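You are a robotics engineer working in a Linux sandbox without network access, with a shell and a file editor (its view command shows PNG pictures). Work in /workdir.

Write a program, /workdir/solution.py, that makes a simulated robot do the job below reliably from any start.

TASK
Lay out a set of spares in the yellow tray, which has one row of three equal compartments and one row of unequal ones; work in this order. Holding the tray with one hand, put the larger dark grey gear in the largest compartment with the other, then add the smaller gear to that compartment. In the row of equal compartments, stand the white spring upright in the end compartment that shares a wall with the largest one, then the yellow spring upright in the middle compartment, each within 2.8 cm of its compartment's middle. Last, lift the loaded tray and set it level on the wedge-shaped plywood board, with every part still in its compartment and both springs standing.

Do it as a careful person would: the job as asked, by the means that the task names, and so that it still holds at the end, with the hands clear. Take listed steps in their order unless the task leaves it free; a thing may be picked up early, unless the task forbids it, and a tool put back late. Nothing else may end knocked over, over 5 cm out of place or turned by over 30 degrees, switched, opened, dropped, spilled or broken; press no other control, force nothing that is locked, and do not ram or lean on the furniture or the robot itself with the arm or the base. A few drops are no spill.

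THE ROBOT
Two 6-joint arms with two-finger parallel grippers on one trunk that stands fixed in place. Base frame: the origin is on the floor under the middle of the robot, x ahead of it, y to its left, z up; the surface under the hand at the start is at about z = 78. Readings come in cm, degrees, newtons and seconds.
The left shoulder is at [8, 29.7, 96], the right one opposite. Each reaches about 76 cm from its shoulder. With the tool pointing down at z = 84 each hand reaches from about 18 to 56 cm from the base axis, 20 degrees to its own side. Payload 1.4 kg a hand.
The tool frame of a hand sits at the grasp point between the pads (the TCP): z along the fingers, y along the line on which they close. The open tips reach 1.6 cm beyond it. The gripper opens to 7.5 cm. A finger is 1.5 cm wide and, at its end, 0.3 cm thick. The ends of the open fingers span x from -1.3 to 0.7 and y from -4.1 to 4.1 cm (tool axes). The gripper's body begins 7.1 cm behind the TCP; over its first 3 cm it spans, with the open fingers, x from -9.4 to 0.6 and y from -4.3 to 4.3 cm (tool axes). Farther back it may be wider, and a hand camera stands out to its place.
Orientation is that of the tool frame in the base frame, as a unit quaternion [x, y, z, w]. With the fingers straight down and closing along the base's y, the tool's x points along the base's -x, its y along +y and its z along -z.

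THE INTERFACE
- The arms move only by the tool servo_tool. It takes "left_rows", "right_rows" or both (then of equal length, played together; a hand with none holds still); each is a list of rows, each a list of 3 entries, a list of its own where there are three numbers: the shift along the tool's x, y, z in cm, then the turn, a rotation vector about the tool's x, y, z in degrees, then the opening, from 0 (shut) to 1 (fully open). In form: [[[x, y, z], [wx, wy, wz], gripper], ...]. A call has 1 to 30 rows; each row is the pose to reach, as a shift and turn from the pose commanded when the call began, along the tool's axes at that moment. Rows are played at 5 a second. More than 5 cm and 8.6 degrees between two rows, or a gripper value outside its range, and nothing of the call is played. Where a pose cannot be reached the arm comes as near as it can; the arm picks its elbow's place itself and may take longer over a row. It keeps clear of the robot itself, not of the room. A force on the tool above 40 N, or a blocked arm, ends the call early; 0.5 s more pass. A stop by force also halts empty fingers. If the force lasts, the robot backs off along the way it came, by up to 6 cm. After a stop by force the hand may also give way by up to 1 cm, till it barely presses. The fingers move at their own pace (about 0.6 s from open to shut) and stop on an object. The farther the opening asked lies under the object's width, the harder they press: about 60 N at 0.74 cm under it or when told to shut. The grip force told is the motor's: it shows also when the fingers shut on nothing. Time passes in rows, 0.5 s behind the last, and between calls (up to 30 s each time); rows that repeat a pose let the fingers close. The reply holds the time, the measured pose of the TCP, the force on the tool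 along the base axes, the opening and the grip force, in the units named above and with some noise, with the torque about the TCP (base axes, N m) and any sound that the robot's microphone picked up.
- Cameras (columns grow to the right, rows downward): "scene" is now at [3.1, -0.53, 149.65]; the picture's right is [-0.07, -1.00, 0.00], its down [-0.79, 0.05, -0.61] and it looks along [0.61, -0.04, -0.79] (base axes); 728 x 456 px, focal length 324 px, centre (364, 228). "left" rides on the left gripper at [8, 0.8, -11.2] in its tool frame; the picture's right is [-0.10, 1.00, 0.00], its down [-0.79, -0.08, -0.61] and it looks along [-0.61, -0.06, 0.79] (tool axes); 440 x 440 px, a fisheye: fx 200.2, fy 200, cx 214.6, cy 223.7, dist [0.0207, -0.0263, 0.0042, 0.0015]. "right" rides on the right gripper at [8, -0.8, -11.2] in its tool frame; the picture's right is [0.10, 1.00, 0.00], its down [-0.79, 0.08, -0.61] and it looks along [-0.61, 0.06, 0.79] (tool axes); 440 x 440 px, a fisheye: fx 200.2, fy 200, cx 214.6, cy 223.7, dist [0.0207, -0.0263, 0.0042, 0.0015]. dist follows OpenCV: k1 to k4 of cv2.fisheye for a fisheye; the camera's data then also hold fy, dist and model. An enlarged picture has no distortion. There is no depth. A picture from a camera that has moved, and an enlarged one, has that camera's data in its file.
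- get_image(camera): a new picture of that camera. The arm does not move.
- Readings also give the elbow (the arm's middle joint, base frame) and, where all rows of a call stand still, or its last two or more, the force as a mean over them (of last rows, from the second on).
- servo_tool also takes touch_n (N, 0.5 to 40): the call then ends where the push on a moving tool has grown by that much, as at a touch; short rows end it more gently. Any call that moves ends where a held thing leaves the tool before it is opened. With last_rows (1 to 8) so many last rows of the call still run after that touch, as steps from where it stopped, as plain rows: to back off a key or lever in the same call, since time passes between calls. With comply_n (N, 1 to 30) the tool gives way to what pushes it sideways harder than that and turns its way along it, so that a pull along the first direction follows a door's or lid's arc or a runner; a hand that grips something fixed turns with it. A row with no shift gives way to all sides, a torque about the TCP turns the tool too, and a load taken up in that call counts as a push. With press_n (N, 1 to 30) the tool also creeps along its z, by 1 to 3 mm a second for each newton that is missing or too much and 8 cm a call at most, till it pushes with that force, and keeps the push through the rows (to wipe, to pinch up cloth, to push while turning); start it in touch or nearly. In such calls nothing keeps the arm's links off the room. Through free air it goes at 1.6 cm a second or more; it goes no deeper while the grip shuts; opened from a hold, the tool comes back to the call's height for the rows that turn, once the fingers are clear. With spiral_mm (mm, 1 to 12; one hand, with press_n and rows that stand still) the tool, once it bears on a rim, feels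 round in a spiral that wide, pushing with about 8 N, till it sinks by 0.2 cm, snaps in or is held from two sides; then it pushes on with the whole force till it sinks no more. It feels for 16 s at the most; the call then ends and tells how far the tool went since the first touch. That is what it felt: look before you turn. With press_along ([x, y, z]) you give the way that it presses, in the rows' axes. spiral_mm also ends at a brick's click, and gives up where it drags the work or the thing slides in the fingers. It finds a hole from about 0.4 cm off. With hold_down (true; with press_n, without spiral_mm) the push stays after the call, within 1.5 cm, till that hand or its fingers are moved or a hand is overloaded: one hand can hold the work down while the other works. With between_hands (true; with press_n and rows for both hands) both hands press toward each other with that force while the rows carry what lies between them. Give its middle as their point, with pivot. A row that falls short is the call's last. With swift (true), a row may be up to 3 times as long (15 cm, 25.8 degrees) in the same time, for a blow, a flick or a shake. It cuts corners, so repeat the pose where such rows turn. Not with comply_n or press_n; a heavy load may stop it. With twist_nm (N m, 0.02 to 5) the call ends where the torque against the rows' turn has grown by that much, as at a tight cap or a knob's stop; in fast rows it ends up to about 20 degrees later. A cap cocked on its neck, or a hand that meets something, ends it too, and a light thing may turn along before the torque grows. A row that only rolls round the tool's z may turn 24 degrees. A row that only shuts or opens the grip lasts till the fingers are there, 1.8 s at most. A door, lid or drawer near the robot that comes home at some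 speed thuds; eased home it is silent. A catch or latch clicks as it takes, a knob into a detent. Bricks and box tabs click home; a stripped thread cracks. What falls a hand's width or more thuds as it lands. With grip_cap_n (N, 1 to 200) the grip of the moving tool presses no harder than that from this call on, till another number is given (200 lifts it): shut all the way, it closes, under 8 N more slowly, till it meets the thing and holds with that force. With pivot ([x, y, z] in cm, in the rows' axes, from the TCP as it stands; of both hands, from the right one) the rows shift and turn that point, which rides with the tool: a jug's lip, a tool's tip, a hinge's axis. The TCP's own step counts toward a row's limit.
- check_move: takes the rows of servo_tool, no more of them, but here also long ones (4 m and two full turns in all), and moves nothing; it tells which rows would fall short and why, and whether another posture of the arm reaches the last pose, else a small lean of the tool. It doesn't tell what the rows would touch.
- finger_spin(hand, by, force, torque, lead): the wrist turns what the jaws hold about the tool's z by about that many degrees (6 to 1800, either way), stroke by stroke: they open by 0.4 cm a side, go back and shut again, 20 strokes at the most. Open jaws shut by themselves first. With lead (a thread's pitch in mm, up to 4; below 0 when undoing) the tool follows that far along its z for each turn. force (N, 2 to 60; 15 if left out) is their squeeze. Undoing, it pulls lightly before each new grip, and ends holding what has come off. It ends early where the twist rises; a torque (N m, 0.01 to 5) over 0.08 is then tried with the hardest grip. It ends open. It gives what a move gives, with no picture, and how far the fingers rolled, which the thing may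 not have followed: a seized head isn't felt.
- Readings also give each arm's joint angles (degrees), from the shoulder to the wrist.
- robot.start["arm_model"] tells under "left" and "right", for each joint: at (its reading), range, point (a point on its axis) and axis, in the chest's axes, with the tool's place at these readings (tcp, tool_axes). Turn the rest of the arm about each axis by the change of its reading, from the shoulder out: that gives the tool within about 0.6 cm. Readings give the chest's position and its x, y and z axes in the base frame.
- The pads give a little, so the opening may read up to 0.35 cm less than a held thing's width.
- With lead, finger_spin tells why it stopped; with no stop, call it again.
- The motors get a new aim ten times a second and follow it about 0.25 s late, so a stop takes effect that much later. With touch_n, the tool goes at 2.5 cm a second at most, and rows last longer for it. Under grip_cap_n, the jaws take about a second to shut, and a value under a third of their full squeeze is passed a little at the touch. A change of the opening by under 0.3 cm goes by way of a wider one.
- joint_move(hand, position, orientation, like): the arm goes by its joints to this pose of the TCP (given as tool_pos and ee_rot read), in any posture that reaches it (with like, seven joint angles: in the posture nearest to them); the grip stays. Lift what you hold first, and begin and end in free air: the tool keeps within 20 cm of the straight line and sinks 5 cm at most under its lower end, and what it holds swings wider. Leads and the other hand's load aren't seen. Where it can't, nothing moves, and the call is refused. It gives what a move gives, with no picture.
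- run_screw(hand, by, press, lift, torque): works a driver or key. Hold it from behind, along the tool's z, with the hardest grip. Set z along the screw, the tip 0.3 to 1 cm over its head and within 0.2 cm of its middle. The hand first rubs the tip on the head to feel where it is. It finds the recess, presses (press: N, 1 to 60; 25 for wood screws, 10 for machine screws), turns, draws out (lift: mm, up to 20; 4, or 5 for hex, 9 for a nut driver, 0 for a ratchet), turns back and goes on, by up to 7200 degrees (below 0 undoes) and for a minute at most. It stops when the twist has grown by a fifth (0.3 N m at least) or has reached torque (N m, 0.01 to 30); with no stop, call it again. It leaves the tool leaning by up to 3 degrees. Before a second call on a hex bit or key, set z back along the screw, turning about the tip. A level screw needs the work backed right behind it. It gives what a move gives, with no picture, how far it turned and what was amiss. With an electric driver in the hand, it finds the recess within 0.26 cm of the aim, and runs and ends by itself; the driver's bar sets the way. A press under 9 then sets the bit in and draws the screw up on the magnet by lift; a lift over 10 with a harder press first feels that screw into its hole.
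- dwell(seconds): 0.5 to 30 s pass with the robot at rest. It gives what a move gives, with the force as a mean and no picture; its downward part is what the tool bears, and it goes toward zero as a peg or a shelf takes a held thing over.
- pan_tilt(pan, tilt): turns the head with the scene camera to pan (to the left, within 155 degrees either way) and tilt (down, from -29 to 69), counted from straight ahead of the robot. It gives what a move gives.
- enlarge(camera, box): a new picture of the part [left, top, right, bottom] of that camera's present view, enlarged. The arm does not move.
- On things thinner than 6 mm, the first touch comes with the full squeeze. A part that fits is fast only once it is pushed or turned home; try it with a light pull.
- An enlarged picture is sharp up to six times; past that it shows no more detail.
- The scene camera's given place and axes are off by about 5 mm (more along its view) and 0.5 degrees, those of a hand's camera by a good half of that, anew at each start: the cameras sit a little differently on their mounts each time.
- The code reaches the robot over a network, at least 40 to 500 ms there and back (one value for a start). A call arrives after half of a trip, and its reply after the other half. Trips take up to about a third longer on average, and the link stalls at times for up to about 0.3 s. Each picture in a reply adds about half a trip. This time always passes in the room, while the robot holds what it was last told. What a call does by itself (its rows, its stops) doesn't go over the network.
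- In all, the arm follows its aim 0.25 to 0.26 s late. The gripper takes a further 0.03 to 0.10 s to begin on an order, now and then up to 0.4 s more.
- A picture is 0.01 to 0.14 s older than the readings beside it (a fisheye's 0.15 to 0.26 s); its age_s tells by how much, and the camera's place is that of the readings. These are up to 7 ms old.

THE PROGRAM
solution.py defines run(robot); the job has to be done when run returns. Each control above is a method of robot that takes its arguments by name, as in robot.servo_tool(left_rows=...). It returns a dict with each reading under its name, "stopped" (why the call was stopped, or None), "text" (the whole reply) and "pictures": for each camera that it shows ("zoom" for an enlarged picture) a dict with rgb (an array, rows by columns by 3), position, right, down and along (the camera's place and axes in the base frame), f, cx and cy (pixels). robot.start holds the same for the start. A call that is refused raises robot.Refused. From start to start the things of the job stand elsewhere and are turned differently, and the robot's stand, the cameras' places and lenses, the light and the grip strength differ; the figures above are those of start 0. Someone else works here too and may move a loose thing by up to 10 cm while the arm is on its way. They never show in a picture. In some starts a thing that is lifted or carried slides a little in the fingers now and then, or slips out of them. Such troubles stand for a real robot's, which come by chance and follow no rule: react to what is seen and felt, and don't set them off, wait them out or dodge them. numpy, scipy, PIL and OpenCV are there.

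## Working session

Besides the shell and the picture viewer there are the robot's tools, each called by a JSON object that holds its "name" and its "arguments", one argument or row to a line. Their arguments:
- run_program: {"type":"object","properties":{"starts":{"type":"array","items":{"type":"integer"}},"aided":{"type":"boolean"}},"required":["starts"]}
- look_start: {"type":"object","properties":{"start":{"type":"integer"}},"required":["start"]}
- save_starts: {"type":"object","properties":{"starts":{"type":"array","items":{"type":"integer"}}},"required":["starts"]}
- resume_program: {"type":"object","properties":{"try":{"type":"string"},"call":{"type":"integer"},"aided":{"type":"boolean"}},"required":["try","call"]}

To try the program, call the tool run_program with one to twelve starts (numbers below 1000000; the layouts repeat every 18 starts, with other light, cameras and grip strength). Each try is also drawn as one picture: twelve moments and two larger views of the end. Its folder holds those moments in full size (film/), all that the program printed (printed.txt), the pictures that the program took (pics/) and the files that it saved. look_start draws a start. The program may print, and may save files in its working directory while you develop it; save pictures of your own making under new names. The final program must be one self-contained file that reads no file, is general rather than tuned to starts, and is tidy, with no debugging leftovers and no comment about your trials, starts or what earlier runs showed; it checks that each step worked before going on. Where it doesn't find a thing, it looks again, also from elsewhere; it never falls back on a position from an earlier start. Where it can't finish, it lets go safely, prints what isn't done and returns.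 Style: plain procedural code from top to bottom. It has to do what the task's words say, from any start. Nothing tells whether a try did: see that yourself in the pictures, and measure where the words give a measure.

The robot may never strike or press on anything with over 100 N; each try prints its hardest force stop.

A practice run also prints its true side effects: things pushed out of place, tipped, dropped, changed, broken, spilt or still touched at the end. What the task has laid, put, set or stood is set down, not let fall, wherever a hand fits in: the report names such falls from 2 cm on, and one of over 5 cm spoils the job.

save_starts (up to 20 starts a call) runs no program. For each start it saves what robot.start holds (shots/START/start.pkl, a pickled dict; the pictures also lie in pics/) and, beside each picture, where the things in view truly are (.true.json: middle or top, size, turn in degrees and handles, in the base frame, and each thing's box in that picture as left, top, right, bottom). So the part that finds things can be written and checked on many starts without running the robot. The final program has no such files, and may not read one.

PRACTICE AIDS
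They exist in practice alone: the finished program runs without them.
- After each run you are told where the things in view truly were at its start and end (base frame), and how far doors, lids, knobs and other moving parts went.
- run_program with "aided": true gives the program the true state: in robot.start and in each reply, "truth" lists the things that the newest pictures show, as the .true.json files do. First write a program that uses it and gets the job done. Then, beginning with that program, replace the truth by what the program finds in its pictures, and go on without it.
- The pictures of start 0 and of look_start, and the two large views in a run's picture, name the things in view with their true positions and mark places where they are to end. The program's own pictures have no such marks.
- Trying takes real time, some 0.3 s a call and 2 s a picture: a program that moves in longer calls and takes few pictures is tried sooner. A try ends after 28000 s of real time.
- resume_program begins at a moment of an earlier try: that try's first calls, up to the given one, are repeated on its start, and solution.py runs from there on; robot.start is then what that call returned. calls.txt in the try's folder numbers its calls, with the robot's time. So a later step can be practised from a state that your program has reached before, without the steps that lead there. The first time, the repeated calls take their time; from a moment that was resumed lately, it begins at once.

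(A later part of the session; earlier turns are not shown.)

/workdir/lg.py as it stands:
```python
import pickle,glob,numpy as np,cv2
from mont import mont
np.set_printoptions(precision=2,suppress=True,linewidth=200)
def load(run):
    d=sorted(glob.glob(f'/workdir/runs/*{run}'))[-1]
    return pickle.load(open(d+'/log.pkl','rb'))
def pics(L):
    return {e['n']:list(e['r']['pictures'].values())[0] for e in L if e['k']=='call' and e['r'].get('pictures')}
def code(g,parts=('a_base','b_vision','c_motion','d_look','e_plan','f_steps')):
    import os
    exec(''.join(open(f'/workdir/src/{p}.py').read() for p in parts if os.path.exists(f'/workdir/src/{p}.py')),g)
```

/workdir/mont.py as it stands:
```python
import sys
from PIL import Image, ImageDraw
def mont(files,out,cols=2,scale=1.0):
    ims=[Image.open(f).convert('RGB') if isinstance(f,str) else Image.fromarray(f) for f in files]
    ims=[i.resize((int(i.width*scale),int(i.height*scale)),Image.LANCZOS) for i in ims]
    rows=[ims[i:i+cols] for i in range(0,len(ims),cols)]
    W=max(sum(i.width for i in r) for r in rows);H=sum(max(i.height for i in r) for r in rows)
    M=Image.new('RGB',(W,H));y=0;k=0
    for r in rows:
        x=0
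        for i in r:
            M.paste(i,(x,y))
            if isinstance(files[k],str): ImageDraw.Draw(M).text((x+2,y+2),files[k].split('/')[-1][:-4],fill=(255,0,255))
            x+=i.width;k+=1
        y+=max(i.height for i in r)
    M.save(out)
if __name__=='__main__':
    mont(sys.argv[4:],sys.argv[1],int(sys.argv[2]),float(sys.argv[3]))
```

```bash
cd /workdir && cat src/d_look.py; cat off.py offall.sh
```

```text
# ---------------------------------------------------------------- looking

def head_look(world, point, focal):
    """An enlarged picture from the head camera, round a point and with about this focal length."""
    scene = world["scene"]
    size = np.array(scene["rgb"].shape[1::-1])
    half = size / 2 * scene["f"] / focal
    middle = np.clip(project(scene, np.asarray(point, float)), half, size - half)
    box = [int(edge) for edge in np.r_[middle - half, middle + half]]
    picture = picture_from(world["robot"].enlarge(camera="scene", box=box), "zoom")
    picture["pose"] = picture["pose"] @ world["head_fix"]
    return without_hands(picture, world)


def turn_head(world, pan):
    take_readings(world, world["robot"].pan_tilt(pan=pan, tilt=HEAD_TILT))
    world["scene"] = picture_from(world["robot"].get_image(camera="scene"), "scene")


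def without_hands(picture, world):
    for hand in SIDE:
        if not world[hand]["parked"]:
            mask_hand(picture, hand_pose(world[hand]), world[hand]["width"])
    return picture


def hand_picture(world, arm, picture):
    """A picture from a hand's camera, placed on the map."""
    picture = reposed(picture, hand_pose(arm) @ frame(-arm["tip_offset"]) @ np.linalg.inv(arm["read"]))
    return without_hands(picture, world)


def hand_look(world, arm):
    """A picture from a hand's camera. The bench's pattern in it corrects the hand's pose.

    A large correction is checked with a later picture, as the arm may still have been swaying.
    """
    for again in range(3):
        if again:
            take_readings(world, world["robot"].dwell(seconds=1))
        picture = hand_picture(world, arm, picture_from(world["robot"].get_image(camera=arm["hand"]), arm["hand"]))
        motion = register(picture, *world["mottle"])
        if motion is not None:
            picture, believed, read = reposed(picture, motion), hand_pose(arm), arm["read"]
            seen = motion @ believed
            arm["shift"] = seen[:3, 3] - read[:3, 3]
            arm["twist"] = turn_vector(seen[:3, :3] @ read[:3, :3].T) @ turn([0, 0, azimuth_of(arm, read[:3, 3])])
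        if again if motion is None else close_to(seen, believed, 0.8, 2):
            break
    return picture


def hand_close_up(world, arm, wide, point, reach):
    """An enlargement of the hand camera's present wide picture round a point."""
    half = min(reach * pixels_per_cm(wide, point), 110)
    middle = np.clip(project(wide, point), half, np.array(wide["rgb"].shape[1::-1]) - half)
    box = [int(edge) for edge in np.r_[middle - half, middle + half]]
    return hand_picture(world, arm, picture_from(world["robot"].enlarge(camera=arm["hand"], box=box), "zoom"))


def floor_under(world, points):
    """The height of what bears a thing at these points: the tray's floor, the board or the bench."""
    floor = BENCH + BOARD_THICKNESS * (outside_board(world["board"], points) < 0)
    return np.where(outside_tray(world["tray"], points) < 0, world["tray"][2, 3] + TRAY_FLOOR, floor)


def clear_view(world, picture, name, point, reach):
    """The picture round a point, with the walls and the other parts that stand before it masked."""
    picture, tray = cropped(picture, point, reach), world["tray"]
    camera = picture["pose"][:3, 3]
    eye, behind = apply(np.linalg.inv(tray), [camera, point])
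    for first, last in WALLS:
        across = int(first[1] == last[1])
        if (eye[across] - first[across]) * (behind[across] - first[across]) < 0:
            foot = np.linspace([*first, 0], [*last, 0], 9)
            pixels = project(picture, apply(tray, np.vstack([foot, foot[::-1] + [0, 0, TRAY_HEIGHT]])))
            cv2.fillPoly(picture["clear"], [np.clip(pixels, -5000, 5000).round().astype(np.int32)], 0)
    for other, pose in world["parts"].items():
        if other != name:
            picture["clear"][covered_by(picture, apply(pose, part_points(other)))] = 0
    return picture


def hidden(world, picture, name, pose):
    """Whether walls, fingers or other parts hide much of a part at this pose."""
    view = clear_view(world, picture, name, pose[:3, 3], 4)
    inside = covered_by(view, apply(pose, part_points(name)))
    return view["clear"][inside].sum() <= 0.65 * inside.sum()


def see_part(world, picture, name, near, reach):
    """The pose in which a part best fits the picture within reach of a point, and the score."""
    def gaps(points):
        return room(world, points, [name, "clutter"])

    place = np.r_[near[:2], floor_under(world, np.r_[near[:2], BENCH])]
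    view = clear_view(world, picture, name, resting(name, place)[:3, 3], 1.4 * reach + 4)
    pose, score = fit_part(view, name, [resting(name, place)], reach, gaps)
    if 0.02 < score < 0.75:
        leans = (115,) if name in GEARS else (32, 48, 90) if outside_tray(world["tray"], place) < 2 else (90,)
        poses = [resting(name, place, yaw, lean) for lean in leans for yaw in range(0, 180 if lean == 90 else 360, 12)]
        fallen, fallen_score = fit_part(view, name, poses + [resting(name, place, 0, 180)], reach + 0.6, gaps)
        if 0.82 * fallen_score > score:
            pose, score = fallen, 0.82 * fallen_score
    if reach > 1 and score > 0.2:
        return see_part(world, picture, name, pose[:3, 3], 0.8)
    score *= colours_agree(view, name, pose)
    return resting(name, np.r_[pose[:2, 3], place[2]]) if name in GEARS else pose, score


def look_at_part(world, arm, name, reach):
    """Correct a part's pose with a hand's camera, as far as it is in sight."""
    pose = world["parts"][name]
    picture = hand_close_up(world, arm, hand_look(world, arm), pose[:3, 3], 4.8)
    seen, score = see_part(world, picture, name, pose[:3, 3], reach)
    if score > 0.5:
        world["parts"][name] = seen
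    elif score < 0.25 and not hidden(world, picture, name, pose):
        raise Mishap(f"the {name} is not where it should be")


def find_parts(world, pictures, close_up, stowed):
    """Find the parts not yet known, on the bench or in the tray, the plainest first.

    One that was stowed in the tray is taken to be still there if its place is hidden and it shows nowhere else.
    """
    cells = apply(world["tray"], np.pad(CELLS.mean(1), ((0, 0), (0, 1))))
    depth = MAP[..., 0] - world["edge"]
    bench = (depth > 0.5) & (depth < SEARCH_DEPTH) & (world["clutter"] > 0.3) & (outside_tray(world["tray"], MAP) > 0.3)
    bench &= np.min([norm(MAP[..., :2] - world[hand]["base"][:2]) for hand in SIDE], 0) < 68
    fits = []
    for name in missing_parts(world):
        searches = [(close_up, name, cell, 2.8) for cell in cells]
        searches += [(best_picture(pictures, place), name, place, 1.2) for place in likely_places(pictures, name, bench)]
        fits += [(*see_part(world, *search), search) for search in searches]
        if name in stowed and name in GEARS and hidden(world, close_up, name, world["tray"] @ stowed[name]):
            fits.append((world["tray"] @ stowed[name], 0.65, (close_up, name, None, 0)))
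    while any(score > 0.42 for _, score, _ in fits):
        pose, _, (_, name, _, _) = max(fits, key=lambda fit: fit[1])
        world["parts"][name] = pose
        fits = [fit for fit in fits if fit[2][1] != name]
        for i, (other, _, search) in enumerate(fits):
            if search[3] and norm(other[:3, 3] - pose[:3, 3]) < 4:
                fits[i] = *see_part(world, *search), search


def missing_parts(world):
    return [name for name in PARTS if name not in world["parts"]]


def survey(world):
    """Find everything anew with the head camera, both arms being out of the way."""
    tiles = [head_look(world, [49, y, BENCH], 1000) for y in (46, -46, 0)]
    tray = find_tray(tiles)
    if tray is None:
        raise Unseen("the tray is not in sight")
    close_up = head_look(world, tray[:3, 3] + [0, 0, 2], 1700)
    if "board" not in world:
        fix = head_correction(close_up, tray)
        world["head_fix"] = world["head_fix"] @ fix
        tray = close_up["pose"] @ fix @ np.linalg.inv(close_up["pose"]) @ tray
        for picture in tiles + [close_up]:
            picture["pose"] = picture["pose"] @ fix
    board = refit_board(tiles, world["board"]) if "board" in world else find_board(tiles)
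    if board is None:
        raise Unseen("the board is not in sight")
    tray = standing_tray(close_up, tray, board)
    stowed = {name: np.linalg.inv(world["tray"]) @ world["parts"][name] for name in load_of(world)}
    rgb, covered = mosaic(tiles)
    edge, odd = bench_layout(rgb, covered)
    odd &= morph((yellowness(rgb) > 0.3) & (outside_tray(tray, MAP) < 5), cv2.MORPH_DILATE, 7) == 0
    odd &= (outside_tray(tray, MAP) > 1.5) & (outside_board(board, MAP) > 1.2)
    clutter = (morph(odd, cv2.MORPH_OPEN, 4.2 * MAP_SCALE) > 0) | odd & (MAP[..., 0] > edge + SEARCH_DEPTH)
    world.update(tray=tray, board=board, edge=edge, parts={}, mottle=mottle(rgb, covered & (MAP[..., 0] > edge + 0.5)),
                 clutter=distance_from(clutter | (MAP[..., 0] > MAP_X[-2])))
    find_parts(world, tiles, close_up, stowed)


def see_tray(world, picture, least=0.5):
    """Correct the standing tray's pose from a hand picture; gives the correction."""
    seen, share = fit_tray(picture, world["tray"], (1, 1, 0.3, 1.5, 1.5, 8))
    if share < least:
        seen = find_tray([head_look(world, world["tray"][:3, 3], 800)])
        if seen is not None:
            put_tray(world, seen)
        raise Mishap("the tray is not where it should be")
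    change = level_frame(*seen[:2, 3], yaw_of(seen), world["tray"][2, 3]) @ np.linalg.inv(world["tray"])
    put_tray(world, change @ world["tray"])
    return change


def see_held_tray(world, arm):
    """Measure how the lifted tray lies in the fingers."""
    picture = hand_look(world, arm)
    tray, share = fit_tray(picture, hand_pose(arm) @ arm["in_hand"], (0.5, 0.5, 0.5, 8, 8, 8))
    if share < 0.3 or arm["width"] < LEAST_WALL:
        raise Mishap("the tray does not lie in the fingers as it should")
    arm["in_hand"] = np.linalg.inv(hand_pose(arm)) @ tray


def load_of(world):
    return [name for name, pose in world["parts"].items() if outside_tray(world["tray"], pose[:3, 3]) < 0]


def put_tray(world, tray):
    """Note a new pose of the tray, and of what lies in it."""
    for name in load_of(world):
        world["parts"][name] = tray @ np.linalg.inv(world["tray"]) @ world["parts"][name]
    world["tray"] = tray


def in_place(world, name):
    if name not in world["parts"]:
        return False
    pose, (low, high) = np.linalg.inv(world["tray"]) @ world["parts"][name], np.array(PARTS[name]["cell"])
    inside = all(low < pose[:2, 3]) and all(pose[:2, 3] < high)
    return inside and (name in GEARS or upright(pose) and norm(pose[:2, 3] - (low + high) / 2) < 2.4)


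def on_board(world):
    return "board" in world and norm(world["tray"][:2, 3] - board_middle(world["board"])) < 1.8
"""offline planning test with an ideal robot: python3 off.py seed layouts..."""
import os;os.environ['OMP_NUM_THREADS']='1';os.environ['OPENBLAS_NUM_THREADS']='1'
from lg import *;import json,sys,time
code(globals())
EDGE={0:32,1:37,2:37,3:37,4:37,5:42,6:32,7:32,8:32}
def things(s):
    d={}
    for c in ['scene','left','right']:
        for t in json.load(open(f'shots/{s}/pics/000_{c}.true.json'))['things']:
            if 'centre' in t: d[t['name'],tuple(t['centre'])]=t
    return list(d.values())
BOARD=np.array([(-6.8,-11.8,0),(6.8,-5,0),(-.2,12.1,0),(-5.7,5.8,0)])
def make(s,seed):
    st=pickle.load(open(f'shots/{s}/start.pkl','rb'));T=things(s);rng=np.random.default_rng(seed*100+s)
    w=dict(parts={},failed=[],**{h:new_arm(st,h) for h in SIDE})
    wh=[t['centre'][0] for t in T if t['name'].endswith('left wheel')];wr=[t['centre'][0] for t in T if 'wrench' in t['name']]
    w['edge']=EDGE.get(s) or (wh[0]-45.2 if wh else wr[0]-39 if wr else 32)
    cl=MAP[...,0]>w['edge']+33;sp=list(rng.permutation(SPRINGS))
    for t in T:
        c=t['centre']
        if t['name']=='parts tray': w['tray']=level_frame(*c[:2],t['yaw'])
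        if 'plywood' in t['name']: w['board']=apply(level_frame(*c[:2],t['yaw']),BOARD)[:,:2]
        if 'tape' in t['name']: cl|=norm(MAP[...,:2]-c[:2]-[.6,.6])<3.8
        if 'gear' in t['name']: n=GEARS[t['size'][0]<2.3];w['parts'][n]=resting(n,[*c[:2],BENCH])
        if 'spring' in t['name']: n=str(sp.pop());w['parts'][n]=resting(n,[*c[:2],BENCH])
    w['clutter']=distance_from(cl);note=''
    if seed:
        n=list(PARTS)[rng.integers(2 if seed>=100 else 0,4)]
        if seed>=100:
            for _ in range(99):
                p=w['parts'][n][:3,3]+turn([0,0,rng.uniform(0,360)])[:,0]*rng.uniform(0,9);p[2]=BENCH;q=resting(n,p,rng.uniform(0,360),90);c=apply(q,[[0,0,-2],[0,0,0],[0,0,2]])
                if room(w,c,[n]).min()>.8 and outside_tray(w['tray'],p)>0 and outside_board(w['board'],p)>2 and p[0]>w['edge']+2: break
            w['fall']=n,q;note=f'{n[0]}{p[:2].round()}{yaw_of(q):.0f}'
    if 0<seed<100:
        for _ in range(99):
            p=w['parts'][n][:3,3]+turn([0,0,rng.uniform(0,360)])[:,0]*rng.uniform(5,10);p[2]=BENCH
            if room(w,p+[0,0,.5],[n])>2.5 and outside_tray(w['tray'],p)>2.5 and outside_board(w['board'],p)>2 and p[0]>w['edge']+2: break
        fall=n in SPRINGS and seed%2==0
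        w['parts'][n]=resting(n,p,rng.uniform(0,360),90*fall);note=f'{n}{p[:2].round()}'+'L'*fall
    for h in SIDE: w[h].update(read=drawn_in(w[h],75),width=7.5,parked=True)
    return w,note
OUT=[]
def follow(w,arm,poses,speed):
    poses=paced(arm,poses,speed);j=joint_room(arm,joints_at(arm,poses)).min()
    if j<-3: OUT.append(f'!joint{j:.0f}')
    o=other_arm(w,arm)
    g=arm_gaps(arm,np.array(poses),o,o['read'][None]).min()
    if g<0: OUT.append(f'!gap{g:.1f}')
    arm.update(read=poses[-1],parked=False)
    if not arm['holds']: arm['width']=arm['opening']
def swing(w,arm,az): arm.update(read=drawn_in(arm,az),parked=False)
def set_fingers(w,arm,o,force=0): arm.update(opening=o,width=o or 2)
def hand_look(w,arm): return None
def head_look(*a): return None
def see_held_tray(*a): return None
def look_at_part(*a): return None
def refit_board(p,c): return c
def see_part(w,p,n,*a): return w['parts'][n],1
def see_tray(w,p,*a): return np.eye(4)
tl=lambda p:np.degrees(np.arctan2(-p[2,0],-p[2,2]))
_mt=move_tray
def move_tray(w,arm,pinch,goal):
    OUT.append(f"T{arm['hand'][0]}({goal[0,3]:.0f},{goal[1,3]:.0f},{yaw_of(goal):.0f};{pinch[0,3]:.0f},{pinch[1,3]:.0f},t{tl(pinch):.0f})");_mt(w,arm,pinch,goal)
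_lg=let_go
def let_go(w,arm,o):
    n=arm['holds']
    if n in PARTS:
        p=w['parts'][n][:3,3];r=room(w,apply(arm['read'],hand_points(o)),[n]).min();ot=other_arm(w,arm)
        OUT.append(f"{n[0].upper()}{arm['hand'][0]}[t{tl(arm['read']):.0f} "+(f"r{r:.1f}" if outside_tray(w['tray'],p)<0 else f"@{p[0]:.0f},{p[1]:.0f}")+(f" g{arm_gaps(arm,arm['read'][None],ot,ot['read'][None]).min():.0f}" if ot['holds'] else '')+"]")
    _lg(w,arm,o)
if __name__=='__main__':
  for s in map(int,sys.argv[2:]):
    w,note=make(s,int(sys.argv[1]));OUT.clear();t0=time.time()
    try:
        put_in_gears(w)
        for n in SPRINGS:
            if w.get('fall',[0])[0]==n and abs(outside_tray(w['tray'],apply(w['fall'][1],[[0,0,-2],[0,0,0],[0,0,2]])).min()+3)>4:
                w['parts'][n]=w['fall'][1];OUT.clear()
            for k in range(3):
                try: stand_spring(w,n);break
                except Mishap as e:
                    if k==2: raise
                    OUT.append('again:'+str(e)[-20:]);clear_hands(w)
        deliver_tray(w)
    except Mishap as e: OUT.append('FAIL '+str(e))
    print(s,note,' '.join(OUT),f'{time.time()-t0:.0f}s',flush=True)
(python3 off.py $1 0 1 2 3 4 5 6 7 8 > v/o1 2>&1 & python3 off.py $1 9 10 11 12 13 14 15 16 17 > v/o2 2>&1; wait); cat v/o1 v/o2
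```

{"name": "run_program", "arguments": {
  "starts": [15,16,17,18,19,20],
  "aided": true
}}

```text
start 15: the program ran to its end; ended at 163 s after 88 calls; force stops 0; side effects: none; picture: runs/014_start15/film.png
truly, at the start (base frame, cm): pinion gear middle [60.9, -17.6, 78.7], turned 7.0 degrees; parts tray middle [56.5, -3.1, 79.5], turned -129.0 degrees; parts tray large compartment top [51.6, -4.1, 78.2], turned -129.0 degrees; pinion gear middle [47.7, 18.2, 78.7], turned -117.0 degrees; shock spring middle [62.5, 28.2, 80.2], turned -32.0 degrees; parts tray top [56.5, -3.1, 78.4], turned -129.0 degrees; shock spring middle [47.2, 23.3, 80.2], turned -99.0 degrees; plywood offcut middle [57.9, -37.0, 78.4], turned -95.0 degrees; insulating tape middle [56.0, 32.3, 78.9], turned -90.0 degrees
truly, at the end (base frame, cm): pinion gear middle [60.9, -17.6, 78.7], turned 7.0 degrees; parts tray middle [53.4, 4.4, 79.5], turned 140.0 degrees; parts tray large compartment top [52.5, 9.3, 78.2], turned 140.0 degrees; pinion gear middle [47.7, 18.2, 78.7], turned -117.0 degrees; shock spring middle [62.5, 28.2, 80.2], turned -32.0 degrees; parts tray top [53.4, 4.4, 78.4], turned 140.0 degrees; shock spring middle [47.2, 23.3, 80.2], turned -99.0 degrees; plywood offcut middle [57.9, -37.0, 78.4], turned -95.0 degrees
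truly, parts that move: left battery strap turns from 0 (shut) to 100 (open) degrees: -0 at the start, -0 to -0 on the way, -0 at the end; rear left wheel hub turns from 0 (shut) to 360 (open) degrees: 0 at the start, 0 to 0 on the way, 0 at the end; rear left body pad turns from -12 (shut) to 12 (open) degrees: -0 at the start, -0 to -0 on the way, -0 at the end; motor fan rotor turns from 0 (shut) to 360 (open) degrees: 0 at the start, 0 to 0 on the way, 0 at the end
Looking again, as neither hand could take the larger gear.
Looking again, as neither hand could take the larger gear.
Looking again, as neither hand could take the larger gear.
Looking again, as neither hand could take the larger gear.
Looking again, as neither hand could take the larger gear.
Looking again, as neither hand could take the larger gear.
Looking again, as neither hand could take the larger gear.
Looking again, as neither hand could take the larger gear.
Looking again, as neither hand could take the larger gear.
Looking again, as neither hand could take the larger gear.
Not done: the larger gear is not in its place; the smaller gear is not in its place; the white spring is not in its place; the yellow spring is not in its place; the tray is not on the board

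start 16: the program ran to its end; ended at 282 s after 189 calls; force stops 0; side effects: none; picture: runs/014_start16/film.png
truly, at the start (base frame, cm): pinion gear middle [37.3, -19.0, 78.7], turned -57.0 degrees; parts tray middle [45.5, 2.4, 79.5], turned 132.0 degrees; parts tray large compartment top [45.3, 7.4, 78.2], turned 132.0 degrees; pinion gear middle [58.6, 27.6, 78.7], turned -7.0 degrees; shock spring middle [55.7, 20.3, 80.2], turned 141.0 degrees; parts tray top [45.5, 2.4, 78.4], turned 132.0 degrees; shock spring middle [45.5, 16.0, 80.2], turned -78.0 degrees; plywood offcut middle [52.9, -33.4, 78.4], turned -171.0 degrees; insulating tape middle [46.0, 37.4, 78.9], turned -90.0 degrees
truly, at the end (base frame, cm): pinion gear middle [53.0, -26.9, 79.9], turned -59.0 degrees; parts tray middle [52.3, -33.7, 80.3], turned 110.0 degrees; parts tray large compartment top [53.9, -28.9, 79.0], turned 110.0 degrees; pinion gear middle [54.3, -29.9, 79.9], turned -75.0 degrees; shock spring middle [47.5, -29.7, 81.4], turned 82.0 degrees; parts tray top [52.3, -33.7, 79.2], turned 110.0 degrees; shock spring middle [49.5, -35.2, 81.4], turned -128.0 degrees; plywood offcut middle [52.9, -33.4, 78.4], turned -171.0 degrees; marker pen middle [42.0, -83.0, 78.9], turned -70.0 degrees; insulating tape middle [46.0, 37.4, 78.9], turned -90.0 degrees
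truly, parts that move: front left steering knuckle turns from -18 (shut) to 18 (open) degrees: 0 at the start, 0 to 0 on the way, 0 at the end; left battery strap turns from 0 (shut) to 100 (open) degrees: -0 at the start, -0 to -0 on the way, -0 at the end; motor fan rotor turns from 0 (shut) to 360 (open) degrees: 0 at the start, 0 to 0 on the way, 0 at the end; rear left body pad turns from -12 (shut) to 12 (open) degrees: -0 at the start, -0 to -0 on the way, -0 at the end; rear left wheel hub turns from 0 (shut) to 360 (open) degrees: 0 at the start, 0 to 0 on the way, 0 at the end; front left wheel hub turns from 0 (shut) to 360 (open) degrees: -0 at the start, -0 to -0 on the way, -0 at the end; front left body pad turns from -12 (shut) to 12 (open) degrees: -0 at the start, -0 to -0 on the way, -0 at the end
Done: the loaded tray stands on the board.

start 17: the program ran to its end; ended at 554 s after 266 calls; force stops 0; side effects: none; picture: runs/014_start17/film.png
truly, at the start (base frame, cm): pinion gear middle [55.4, -1.4, 78.7], turned -86.0 degrees; parts tray middle [43.0, 16.0, 79.5], turned 5.0 degrees; parts tray large compartment top [47.2, 13.1, 78.2], turned 5.0 degrees; pinion gear middle [59.3, 34.4, 78.7], turned -153.0 degrees; shock spring middle [55.1, 35.2, 80.2], turned 31.0 degrees; parts tray top [43.0, 16.0, 78.4], turned 5.0 degrees; shock spring middle [53.4, 30.4, 80.2], turned 48.0 degrees; plywood offcut middle [46.6, -26.3, 78.4], turned -7.0 degrees; insulating tape middle [46.0, 45.1, 78.9], turned -90.0 degrees
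truly, at the end (base frame, cm): pinion gear middle [48.0, -20.6, 79.9], turned -18.0 degrees; parts tray middle [47.1, -26.2, 80.3], turned 130.0 degrees; parts tray large compartment top [47.1, -21.2, 79.0], turned 130.0 degrees; pinion gear middle [45.2, -21.1, 79.9], turned -111.0 degrees; shock spring middle [41.5, -24.3, 81.4], turned -7.0 degrees; parts tray top [47.1, -26.2, 79.2], turned 130.0 degrees; shock spring middle [44.5, -28.3, 81.4], turned 42.0 degrees; plywood offcut middle [46.6, -26.3, 78.4], turned -7.0 degrees; insulating tape middle [46.0, 45.1, 78.9], turned -90.0 degrees; marker pen middle [42.0, -88.0, 78.9], turned -70.0 degrees
truly, parts that move: rear left body pad turns from -12 (shut) to 12 (open) degrees: -0 at the start, -0 to -0 on the way, -0 at the end; front left steering knuckle turns from -18 (shut) to 18 (open) degrees: 0 at the start, 0 to 0 on the way, 0 at the end; motor fan rotor turns from 0 (shut) to 360 (open) degrees: 0 at the start, 0 to 0 on the way, 0 at the end; front left wheel hub turns from 0 (shut) to 360 (open) degrees: -0 at the start, -0 to -0 on the way, -0 at the end; rear left wheel hub turns from 0 (shut) to 360 (open) degrees: 0 at the start, 0 to 0 on the way, 0 at the end; left battery strap turns from 0 (shut) to 100 (open) degrees: -0 at the start, -0 to -0 on the way, -0 at the end
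Looking again, as the fingers missed the larger gear.
Looking again, as the larger gear has slipped out.
Done: the loaded tray stands on the board.

start 18: the program ran to its end; ended at 305 s after 188 calls; force stops 0; side effects: none; picture: runs/014_start18/film.png
truly, at the start (base frame, cm): pinion gear middle [34.6, 7.9, 78.7], turned 13.0 degrees; parts tray middle [54.1, 19.7, 79.5], turned -151.0 degrees; parts tray large compartment top [49.1, 20.6, 78.2], turned -151.0 degrees; pinion gear middle [56.3, 34.3, 78.7], turned -122.0 degrees; shock spring middle [50.5, 37.4, 80.2], turned 88.0 degrees; parts tray top [54.1, 19.7, 78.4], turned -151.0 degrees; shock spring middle [40.5, 41.3, 80.2], turned -156.0 degrees; plywood offcut middle [41.5, -21.9, 78.4], turned 19.0 degrees; insulating tape middle [46.0, 49.7, 78.9], turned -90.0 degrees
truly, at the end (base frame, cm): pinion gear middle [38.9, -15.8, 79.9], turned 22.0 degrees; parts tray middle [42.2, -21.6, 80.3], turned 150.0 degrees; parts tray large compartment top [40.5, -16.9, 79.0], turned 150.0 degrees; pinion gear middle [41.5, -17.4, 79.9], turned -154.0 degrees; shock spring middle [36.1, -21.6, 81.4], turned 76.0 degrees; parts tray top [42.2, -21.6, 79.2], turned 150.0 degrees; shock spring middle [40.5, -24.2, 81.4], turned 178.0 degrees; plywood offcut middle [41.5, -21.9, 78.4], turned 19.0 degrees; insulating tape middle [46.0, 49.7, 78.9], turned -90.0 degrees; marker pen middle [42.0, -88.0, 78.9], turned -70.0 degrees
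truly, parts that move: front left steering knuckle turns from -18 (shut) to 18 (open) degrees: 0 at the start, 0 to 0 on the way, 0 at the end; motor fan rotor turns from 0 (shut) to 360 (open) degrees: 0 at the start, 0 to 0 on the way, 0 at the end; front left wheel hub turns from 0 (shut) to 360 (open) degrees: -0 at the start, -0 to -0 on the way, -0 at the end; front left body pad turns from -12 (shut) to 12 (open) degrees: -0 at the start, -0 to -0 on the way, -0 at the end; left battery strap turns from 0 (shut) to 100 (open) degrees: -0 at the start, -0 to -0 on the way, -0 at the end; rear left wheel hub turns from 0 (shut) to 360 (open) degrees: 0 at the start, 0 to 0 on the way, 0 at the end; rear left body pad turns from -12 (shut) to 12 (open) degrees: -0 at the start, -0 to -0 on the way, -0 at the end
Done: the loaded tray stands on the board.

start 19: the program ran to its end; ended at 821 s after 460 calls; force stops 0; side effects: none; picture: runs/014_start19/film.png
truly, at the start (base frame, cm): pinion gear middle [45.9, -19.6, 78.7], turned -100.0 degrees; parts tray middle [59.6, -15.0, 79.5], turned 65.0 degrees; parts tray large compartment top [64.1, -12.8, 78.2], turned 65.0 degrees; pinion gear middle [49.3, 12.0, 78.7], turned -85.0 degrees; shock spring middle [49.6, 3.0, 80.2], turned 51.0 degrees; parts tray top [59.6, -15.0, 78.4], turned 65.0 degrees; shock spring middle [43.3, -0.3, 80.2], turned 172.0 degrees; plywood offcut middle [52.0, -48.1, 78.4], turned 74.0 degrees; insulating tape middle [51.0, 26.5, 78.9], turned -90.0 degrees
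truly, at the end (base frame, cm): pinion gear middle [55.1, -52.0, 79.9], turned -148.0 degrees; parts tray middle [51.9, -47.5, 80.3], turned 1.0 degrees; parts tray large compartment top [55.9, -50.7, 79.0], turned 1.0 degrees; pinion gear middle [57.0, -50.0, 79.9], turned -160.0 degrees; shock spring middle [57.2, -44.5, 81.4], turned -14.0 degrees; parts tray top [51.9, -47.5, 79.2], turned 1.0 degrees; shock spring middle [51.5, -44.5, 81.4], turned 73.0 degrees; plywood offcut middle [52.0, -48.1, 78.4], turned 74.0 degrees
truly, parts that move: rear left body pad turns from -12 (shut) to 12 (open) degrees: -0 at the start, -0 to -0 on the way, -0 at the end; front left wheel hub turns from 0 (shut) to 360 (open) degrees: -0 at the start, -0 to -0 on the way, -0 at the end; front left steering knuckle turns from -18 (shut) to 18 (open) degrees: 0 at the start, 0 to 0 on the way, 0 at the end; rear left wheel hub turns from 0 (shut) to 360 (open) degrees: 0 at the start, 0 to 0 on the way, 0 at the end; left battery strap turns from 0 (shut) to 100 (open) degrees: -0 at the start, -0 to -0 on the way, -0 at the end; motor fan rotor turns from 0 (shut) to 360 (open) degrees: 0 at the start, 0 to 0 on the way, 0 at the end; front left body pad turns from -12 (shut) to 12 (open) degrees: -0 at the start, -0 to -0 on the way, -0 at the end
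Looking again, as the yellow spring is not in sight.
Looking again, as the yellow spring is not in sight.
Looking again, as the tray is not where it should be.
Looking again, as the yellow spring is not in sight.
Looking again, as the yellow spring is not in sight.
Looking again, as the yellow spring is not in sight.
Done: the loaded tray stands on the board.

start 20: the program ran to its end; ended at 322 s after 215 calls; force stops 0; side effects: none; picture: runs/014_start20/film.png
truly, at the start (base frame, cm): pinion gear middle [58.9, -23.9, 78.7], turned 107.0 degrees; parts tray middle [48.9, -10.6, 79.5], turned -9.0 degrees; parts tray large compartment top [52.3, -14.4, 78.2], turned -9.0 degrees; pinion gear middle [64.4, 7.8, 78.7], turned -131.0 degrees; shock spring middle [59.9, 16.1, 80.2], turned -77.0 degrees; parts tray top [48.9, -10.6, 78.4], turned -9.0 degrees; shock spring middle [43.3, 6.8, 80.2], turned -152.0 degrees; plywood offcut middle [56.6, -43.1, 78.4], turned 3.0 degrees; insulating tape middle [51.0, 21.9, 78.9], turned -90.0 degrees
truly, at the end (base frame, cm): pinion gear middle [58.0, -36.2, 79.9], turned 90.0 degrees; parts tray middle [57.0, -42.8, 80.3], turned 110.0 degrees; parts tray large compartment top [58.7, -38.1, 79.0], turned 110.0 degrees; pinion gear middle [60.2, -39.1, 79.9], turned -161.0 degrees; shock spring middle [52.2, -39.1, 81.4], turned -96.0 degrees; parts tray top [57.0, -42.8, 79.2], turned 110.0 degrees; shock spring middle [53.8, -43.9, 81.4], turned -156.0 degrees; plywood offcut middle [56.6, -43.1, 78.4], turned 3.0 degrees
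truly, parts that move: front left steering knuckle turns from -18 (shut) to 18 (open) degrees: 0 at the start, 0 to 0 on the way, 0 at the end; rear left wheel hub turns from 0 (shut) to 360 (open) degrees: 0 at the start, 0 to 0 on the way, 0 at the end; motor fan rotor turns from 0 (shut) to 360 (open) degrees: 0 at the start, 0 to 0 on the way, 0 at the end; rear left body pad turns from -12 (shut) to 12 (open) degrees: -0 at the start, -0 to -0 on the way, -0 at the end; front left body pad turns from -12 (shut) to 12 (open) degrees: -0 at the start, -0 to -0 on the way, -0 at the end; front left wheel hub turns from 0 (shut) to 360 (open) degrees: -0 at the start, -0 to -0 on the way, -0 at the end; left battery strap turns from 0 (shut) to 100 (open) degrees: -0 at the start, -0 to -0 on the way, -0 at the end
Done: the loaded tray stands on the board.
```

```bash
cd /workdir && python3 rep.py 014; cat rep.py lg.py dbg.py
```

```text
15 | Tr@18 94 81 w0.24 64 58 64 63 64 63 64 100 !44:neither hand could take the larger gear') | !52:neither hand could take the larger gear') | !56:neither hand could take the larger gear') | !60:neither hand could take the larger gear') | !64:neither hand could take the larger gear') | !68:neither hand could take the larger gear') | !72:neither hand could take the larger gear') | !76:neither hand could take the larger gear') | !80:neither hand could take the larger gear') | !84:neither hand could take the larger gear') |
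   => L(-19.9,12.0) S(13.2,-6.9) a(8.3,-24.1) b(16.9,-10.5) T(-40.9,-8.1,z1.5,t0)
16 | Lr@22 96 97 w2.53 > 98 Hr@42 103 90 w0.22 77 Ll@53 84 89 w2.56 > 85 97 Sl@76 90 91 w1.76 > 76 94 Wl@104 93 86 w2.30 > 84 100 Yl@129 100 100 w2.02 > 101 76 Tr@151 97 88 w0.10 89 88 90 85 90 94 89 96 92 100 |
   => L(6.2,-3.0) S(2.9,-3.2) a(5.4,3.1) b(-0.5,3.1) T(0.6,0.2,z2.3,t0)
17 | Tl@22 93 81 w0.13 83 85 84 85 90 90 90 94 Hr@50 90 92 w0.23 73 Ll@64 96 88 w0.00 !76:the fingers missed the larger gear') | Hr@90 88 93 w0.23 72 Ll@100 96 93 w1.09 > !115:the larger gear has slipped out') | Hr@129 100 90 w0.23 74 Ll@137 77 63 w2.57 > 79 89 Sl@158 73 0 w1.78 > 93 44 Wl@184 94 91 w2.15 > 88 99 Yl@207 100 100 w2.18 > 90 77 Tr@229 97 96 w0.10 100 100 101 100 100 101 101 101 92 |
   => L(3.7,-4.3) S(5.1,-1.8) a(5.1,3.1) b(0.1,3.3) T(0.5,0.2,z2.3,t0)
18 | Tl@22 81 67 w0.13 72 69 72 72 71 72 72 72 81 Hr@50 88 93 w0.22 74 Ll@64 91 90 w2.56 > 76 95 Sl@85 88 86 w1.76 > 83 95 Wl@110 96 95 w2.23 > 89 99 Yl@132 100 100 w2.02 > 87 75 Tr@151 98 94 w0.11 88 86 92 97 94 95 89 84 90 |
   => L(5.8,-3.4) S(2.7,-3.3) a(5.3,3.0) b(0.2,3.1) T(0.8,0.1,z2.3,t0)
19 | 0 0 0 0 0 0 0 0 0 0 1 0 0 0 0 0 0 0 0 0 0 0 0 0 0 0 0 0 0 0 0 0 0 0 0 0 0 0 0 0 0 0 0 0 0 0 0 0 0 !52:the yellow spring is not in sight') | 0 0 0 0 0 0 0 0 0 0 1 0 0 0 0 0 0 0 0 0 0 0 0 0 0 0 0 0 0 0 0 0 0 0 0 0 0 0 0 0 0 0 0 0 0 0 0 0 0 !93:the yellow spring is not in sight') | Tr@101 20 80 41 !107:the tray is not where it should be') | 0 0 0 0 0 0 0 0 0 0 0 0 0 0 0 0 0 0 0 0 0 0 0 0 0 0 0 0 0 0 0 0 0 0 0 0 0 0 0 0 0 0 0 0 0 0 0 0 0 0 !146:the yellow spring is not in sight') | 0 0 0 0 0 0 0 0 0 0 0 0 0 0 0 0 0 0 0 0 0 0 0 0 0 0 0 0 0 0 0 0 0 0 0 0 0 0 0 0 0 0 0 0 0 0 0 0 0 0 0 0 0 !189:the yellow spring is not in sight') | 0 0 0 0 0 0 0 0 0 0 0 0 0 0 0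 0 0 0 0 0 0 0 0 0 0 0 0 0 0 0 0 0 0 0 0 0 0 0 0 0 0 0 0 0 0 0 0 0 0 0 0 0 !230:the yellow spring is not in sight') | Tl@238 99 85 w0.11 89 81 80 87 76 88 85 99 Lr@264 94 79 w2.58 > 98 Sl@291 95 94 w1.79 > 95 Hr@313 97 92 w0.22 58 Ll@325 96 95 w2.58 > 77 77 Sl@345 95 92 w1.78 > 88 61 Wl@369 95 94 w2.26 > 97 100 Yl@393 100 100 w2.30 > 89 77 Tr@415 103 89 w0.22 58 53 52 59 56 57 62 53 56 59 53 99 |
   => L(3.1,-4.6) S(5.1,-2.6) a(5.4,2.9) b(-0.3,3.0) T(0.5,0.3,z2.3,t0)
20 | Tr@22 78 62 w0.13 63 63 60 60 62 60 63 87 Lr@44 89 91 w2.56 > 95 Hr@66 97 92 w0.22 73 Ll@75 71 77 w2.53 > 70 91 Sl@100 88 91 w1.76 > 78 93 Wl@126 92 90 w2.02 > 82 100 Yl@154 98 97 w2.02 > 78 75 Tr@176 100 97 w0.10 99 99 99 99 100 94 97 96 95 102 |
   => L(5.9,-3.2) S(2.4,-4.3) a(5.1,3.2) b(0.1,3.4) T(0.4,0.3,z2.3,t0)
"""compact report of aided runs: python3 rep.py RUNPREFIX [starts]"""
from lg import *;import sys,re,os
code(globals())
def ident(L):
    """truth per call for the job's things, keyed L,S,a,b,T,B"""
    out={};last={}
    for e in L:
        if e['k'] not in('call','start') or not e['r'].get('truth'): continue
        cur={};sp=[]
        for t in e['r']['truth']:
            if 'centre' not in t: continue
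            if 'pinion' in t['name']: cur['L' if max(t['size'][:2])>2.3 else 'S']=t
            elif t['name']=='parts tray': cur['T']=t
            elif 'plyw' in t['name']: cur['B']=t
            elif 'shock spring' in t['name']: sp.append(t)
        def d(t,k):
            if k not in last: return 1.5
            c=np.array(last[k]['centre'])
            if 'T' in last and 'T' in cur:
                A,B=(level_frame(*x['T']['centre'][:2],x['T']['yaw']) for x in (last,cur))
                if outside_tray(A,c)<0: c=apply(B@np.linalg.inv(A),c)
            return norm(t['centre']-c)**.5
        if len(sp)==2: cur['a'],cur['b']=sp if d(sp[0],'a')+d(sp[1],'b')<=d(sp[1],'a')+d(sp[0],'b') else sp[::-1]
        elif sp: cur[min('ab',key=lambda k:d(sp[0],k))]=sp[0]
        last.update(cur);out[e.get('n',0)]=dict(last)
    return out
def at(TR,n): return TR[max(k for k in TR if k<=n)] if TR else {}
def verdict(t):
    if 'T' not in t: return ''
    T=level_frame(*t['T']['centre'][:2],t['T']['yaw']);o=[]
    for k in 'LSab':
        p=apply(np.linalg.inv(T),t[k]['centre']);o.append(f"{k}({p[0]:.1f},{p[1]:.1f}"+(f",t{t[k]['tilt']}" if t[k]['tilt'] else '')+")")
    p=apply(np.linalg.inv(level_frame(*t['B']['centre'][:2],t['B']['yaw'])),t['T']['centre'])
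    return ' '.join(o)+f" T({p[0]:.1f},{p[1]:.1f},z{p[2]:.1f},t{t['T']['tilt']})"
def line(L):
    o=[];TR=ident(L);depth=[]
    for e in L:
        n=e.get('name')
        if e['k']=='in':
            depth.append(n)
            if n=='survey': o.append('|')
            if n=='pick_up': o.append(f"{e['a'][2][0].upper()}{e['a'][1][0]}@{e['n']}")
            if n=='set_down': o.append('>')
            if n=='grip_tray': o.append(f"{'T' if 'move_tray' in depth else 'H'}{e['a'][1][0]}@{e['n']}")
        if e['k'] in('out','err'): depth.pop()
        if e['k']=='out' and 'survey' not in depth:
            if n in('see_part','fit_tray','see_held_part') and e['r']: o.append(f"{e['r'][1]*100:.0f}")
            if n=='register' and e['r'] is None: o.append('noreg')
            if n=='set_fingers' and e['a'][2]==0: o.append(f"w{e['state'][e['a'][1]]['width']:.2f}")
        if e['k']=='err' and (not o or not o[-1].startswith('!')): o.append(f"!{e['n']}:{e['e'][8:110]}")
        if e['k']=='call' and any('out of reach' in k for k in e['r']): o.append(f"short@{e['n']}")
    return ' '.join(o)+'\n   => '+verdict(at(TR,1e9))
if __name__=='__main__':
    for d in sorted(glob.glob(f'runs/{sys.argv[1]}_start*'),key=lambda d:int(d.split('start')[1])):
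        s=d.split('start')[1]
        if len(sys.argv)>2 and s not in sys.argv[2:]: continue
        print(s,line(pickle.load(open(d+'/log.pkl','rb'))))
import pickle,glob,numpy as np,cv2
from mont import mont
np.set_printoptions(precision=2,suppress=True,linewidth=200)
def load(run):
    d=sorted(glob.glob(f'/workdir/runs/*{run}'))[-1]
    return pickle.load(open(d+'/log.pkl','rb'))
def pics(L):
    return {e['n']:list(e['r']['pictures'].values())[0] for e in L if e['k']=='call' and e['r'].get('pictures')}
def code(g,parts=('a_base','b_vision','c_motion','d_look','e_plan','f_steps')):
    import os
    exec(''.join(open(f'/workdir/src/{p}.py').read() for p in parts if os.path.exists(f'/workdir/src/{p}.py')),g)
"""python3 dbg.py tag,N ... : layers of a part case"""
from tp import *
cols=[]
want=[a.split(',') for a in sys.argv[1:]]
for tag,k in want:
    r,s=tag.split(':')[0].split('/')
    for c in pickle.load(open(f'ds/0{r}_start{s}.pkl','rb')):
        if c['tag']!=tag: continue
        n=next(n for n in PARTS if n[0]==k.lower());t=c['true'][n][0];w=c['w'];intray=outside_tray(w['tray'],t)<0
        if c['kind']=='hand': p=c['p']
        else: p=c['cl'] if intray else best_picture(c['tiles'],t);w=dict(w,parts={})
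        p=clear_view(w,p,n,t,5.5);sc=pixels_per_cm(p,t);al,ls=part_layers(p['rgb'],n,sc)
        g=lambda x:crop(np.ascontiguousarray(x),project(p,t),int(3.2*sc),150)[0]
        cols.append([g(p['rgb']),g(np.dstack([al*255,al*255,(1-p['clear'])*160]).astype(np.uint8))]+[g(np.dstack(3*[np.clip(100+40*(l-np.median(l)),0,255)]).astype(np.uint8)) for l in ls[:2]]);break
mont([c[i] for i in range(4) for c in cols],'v/a.png',len(cols),1)
```

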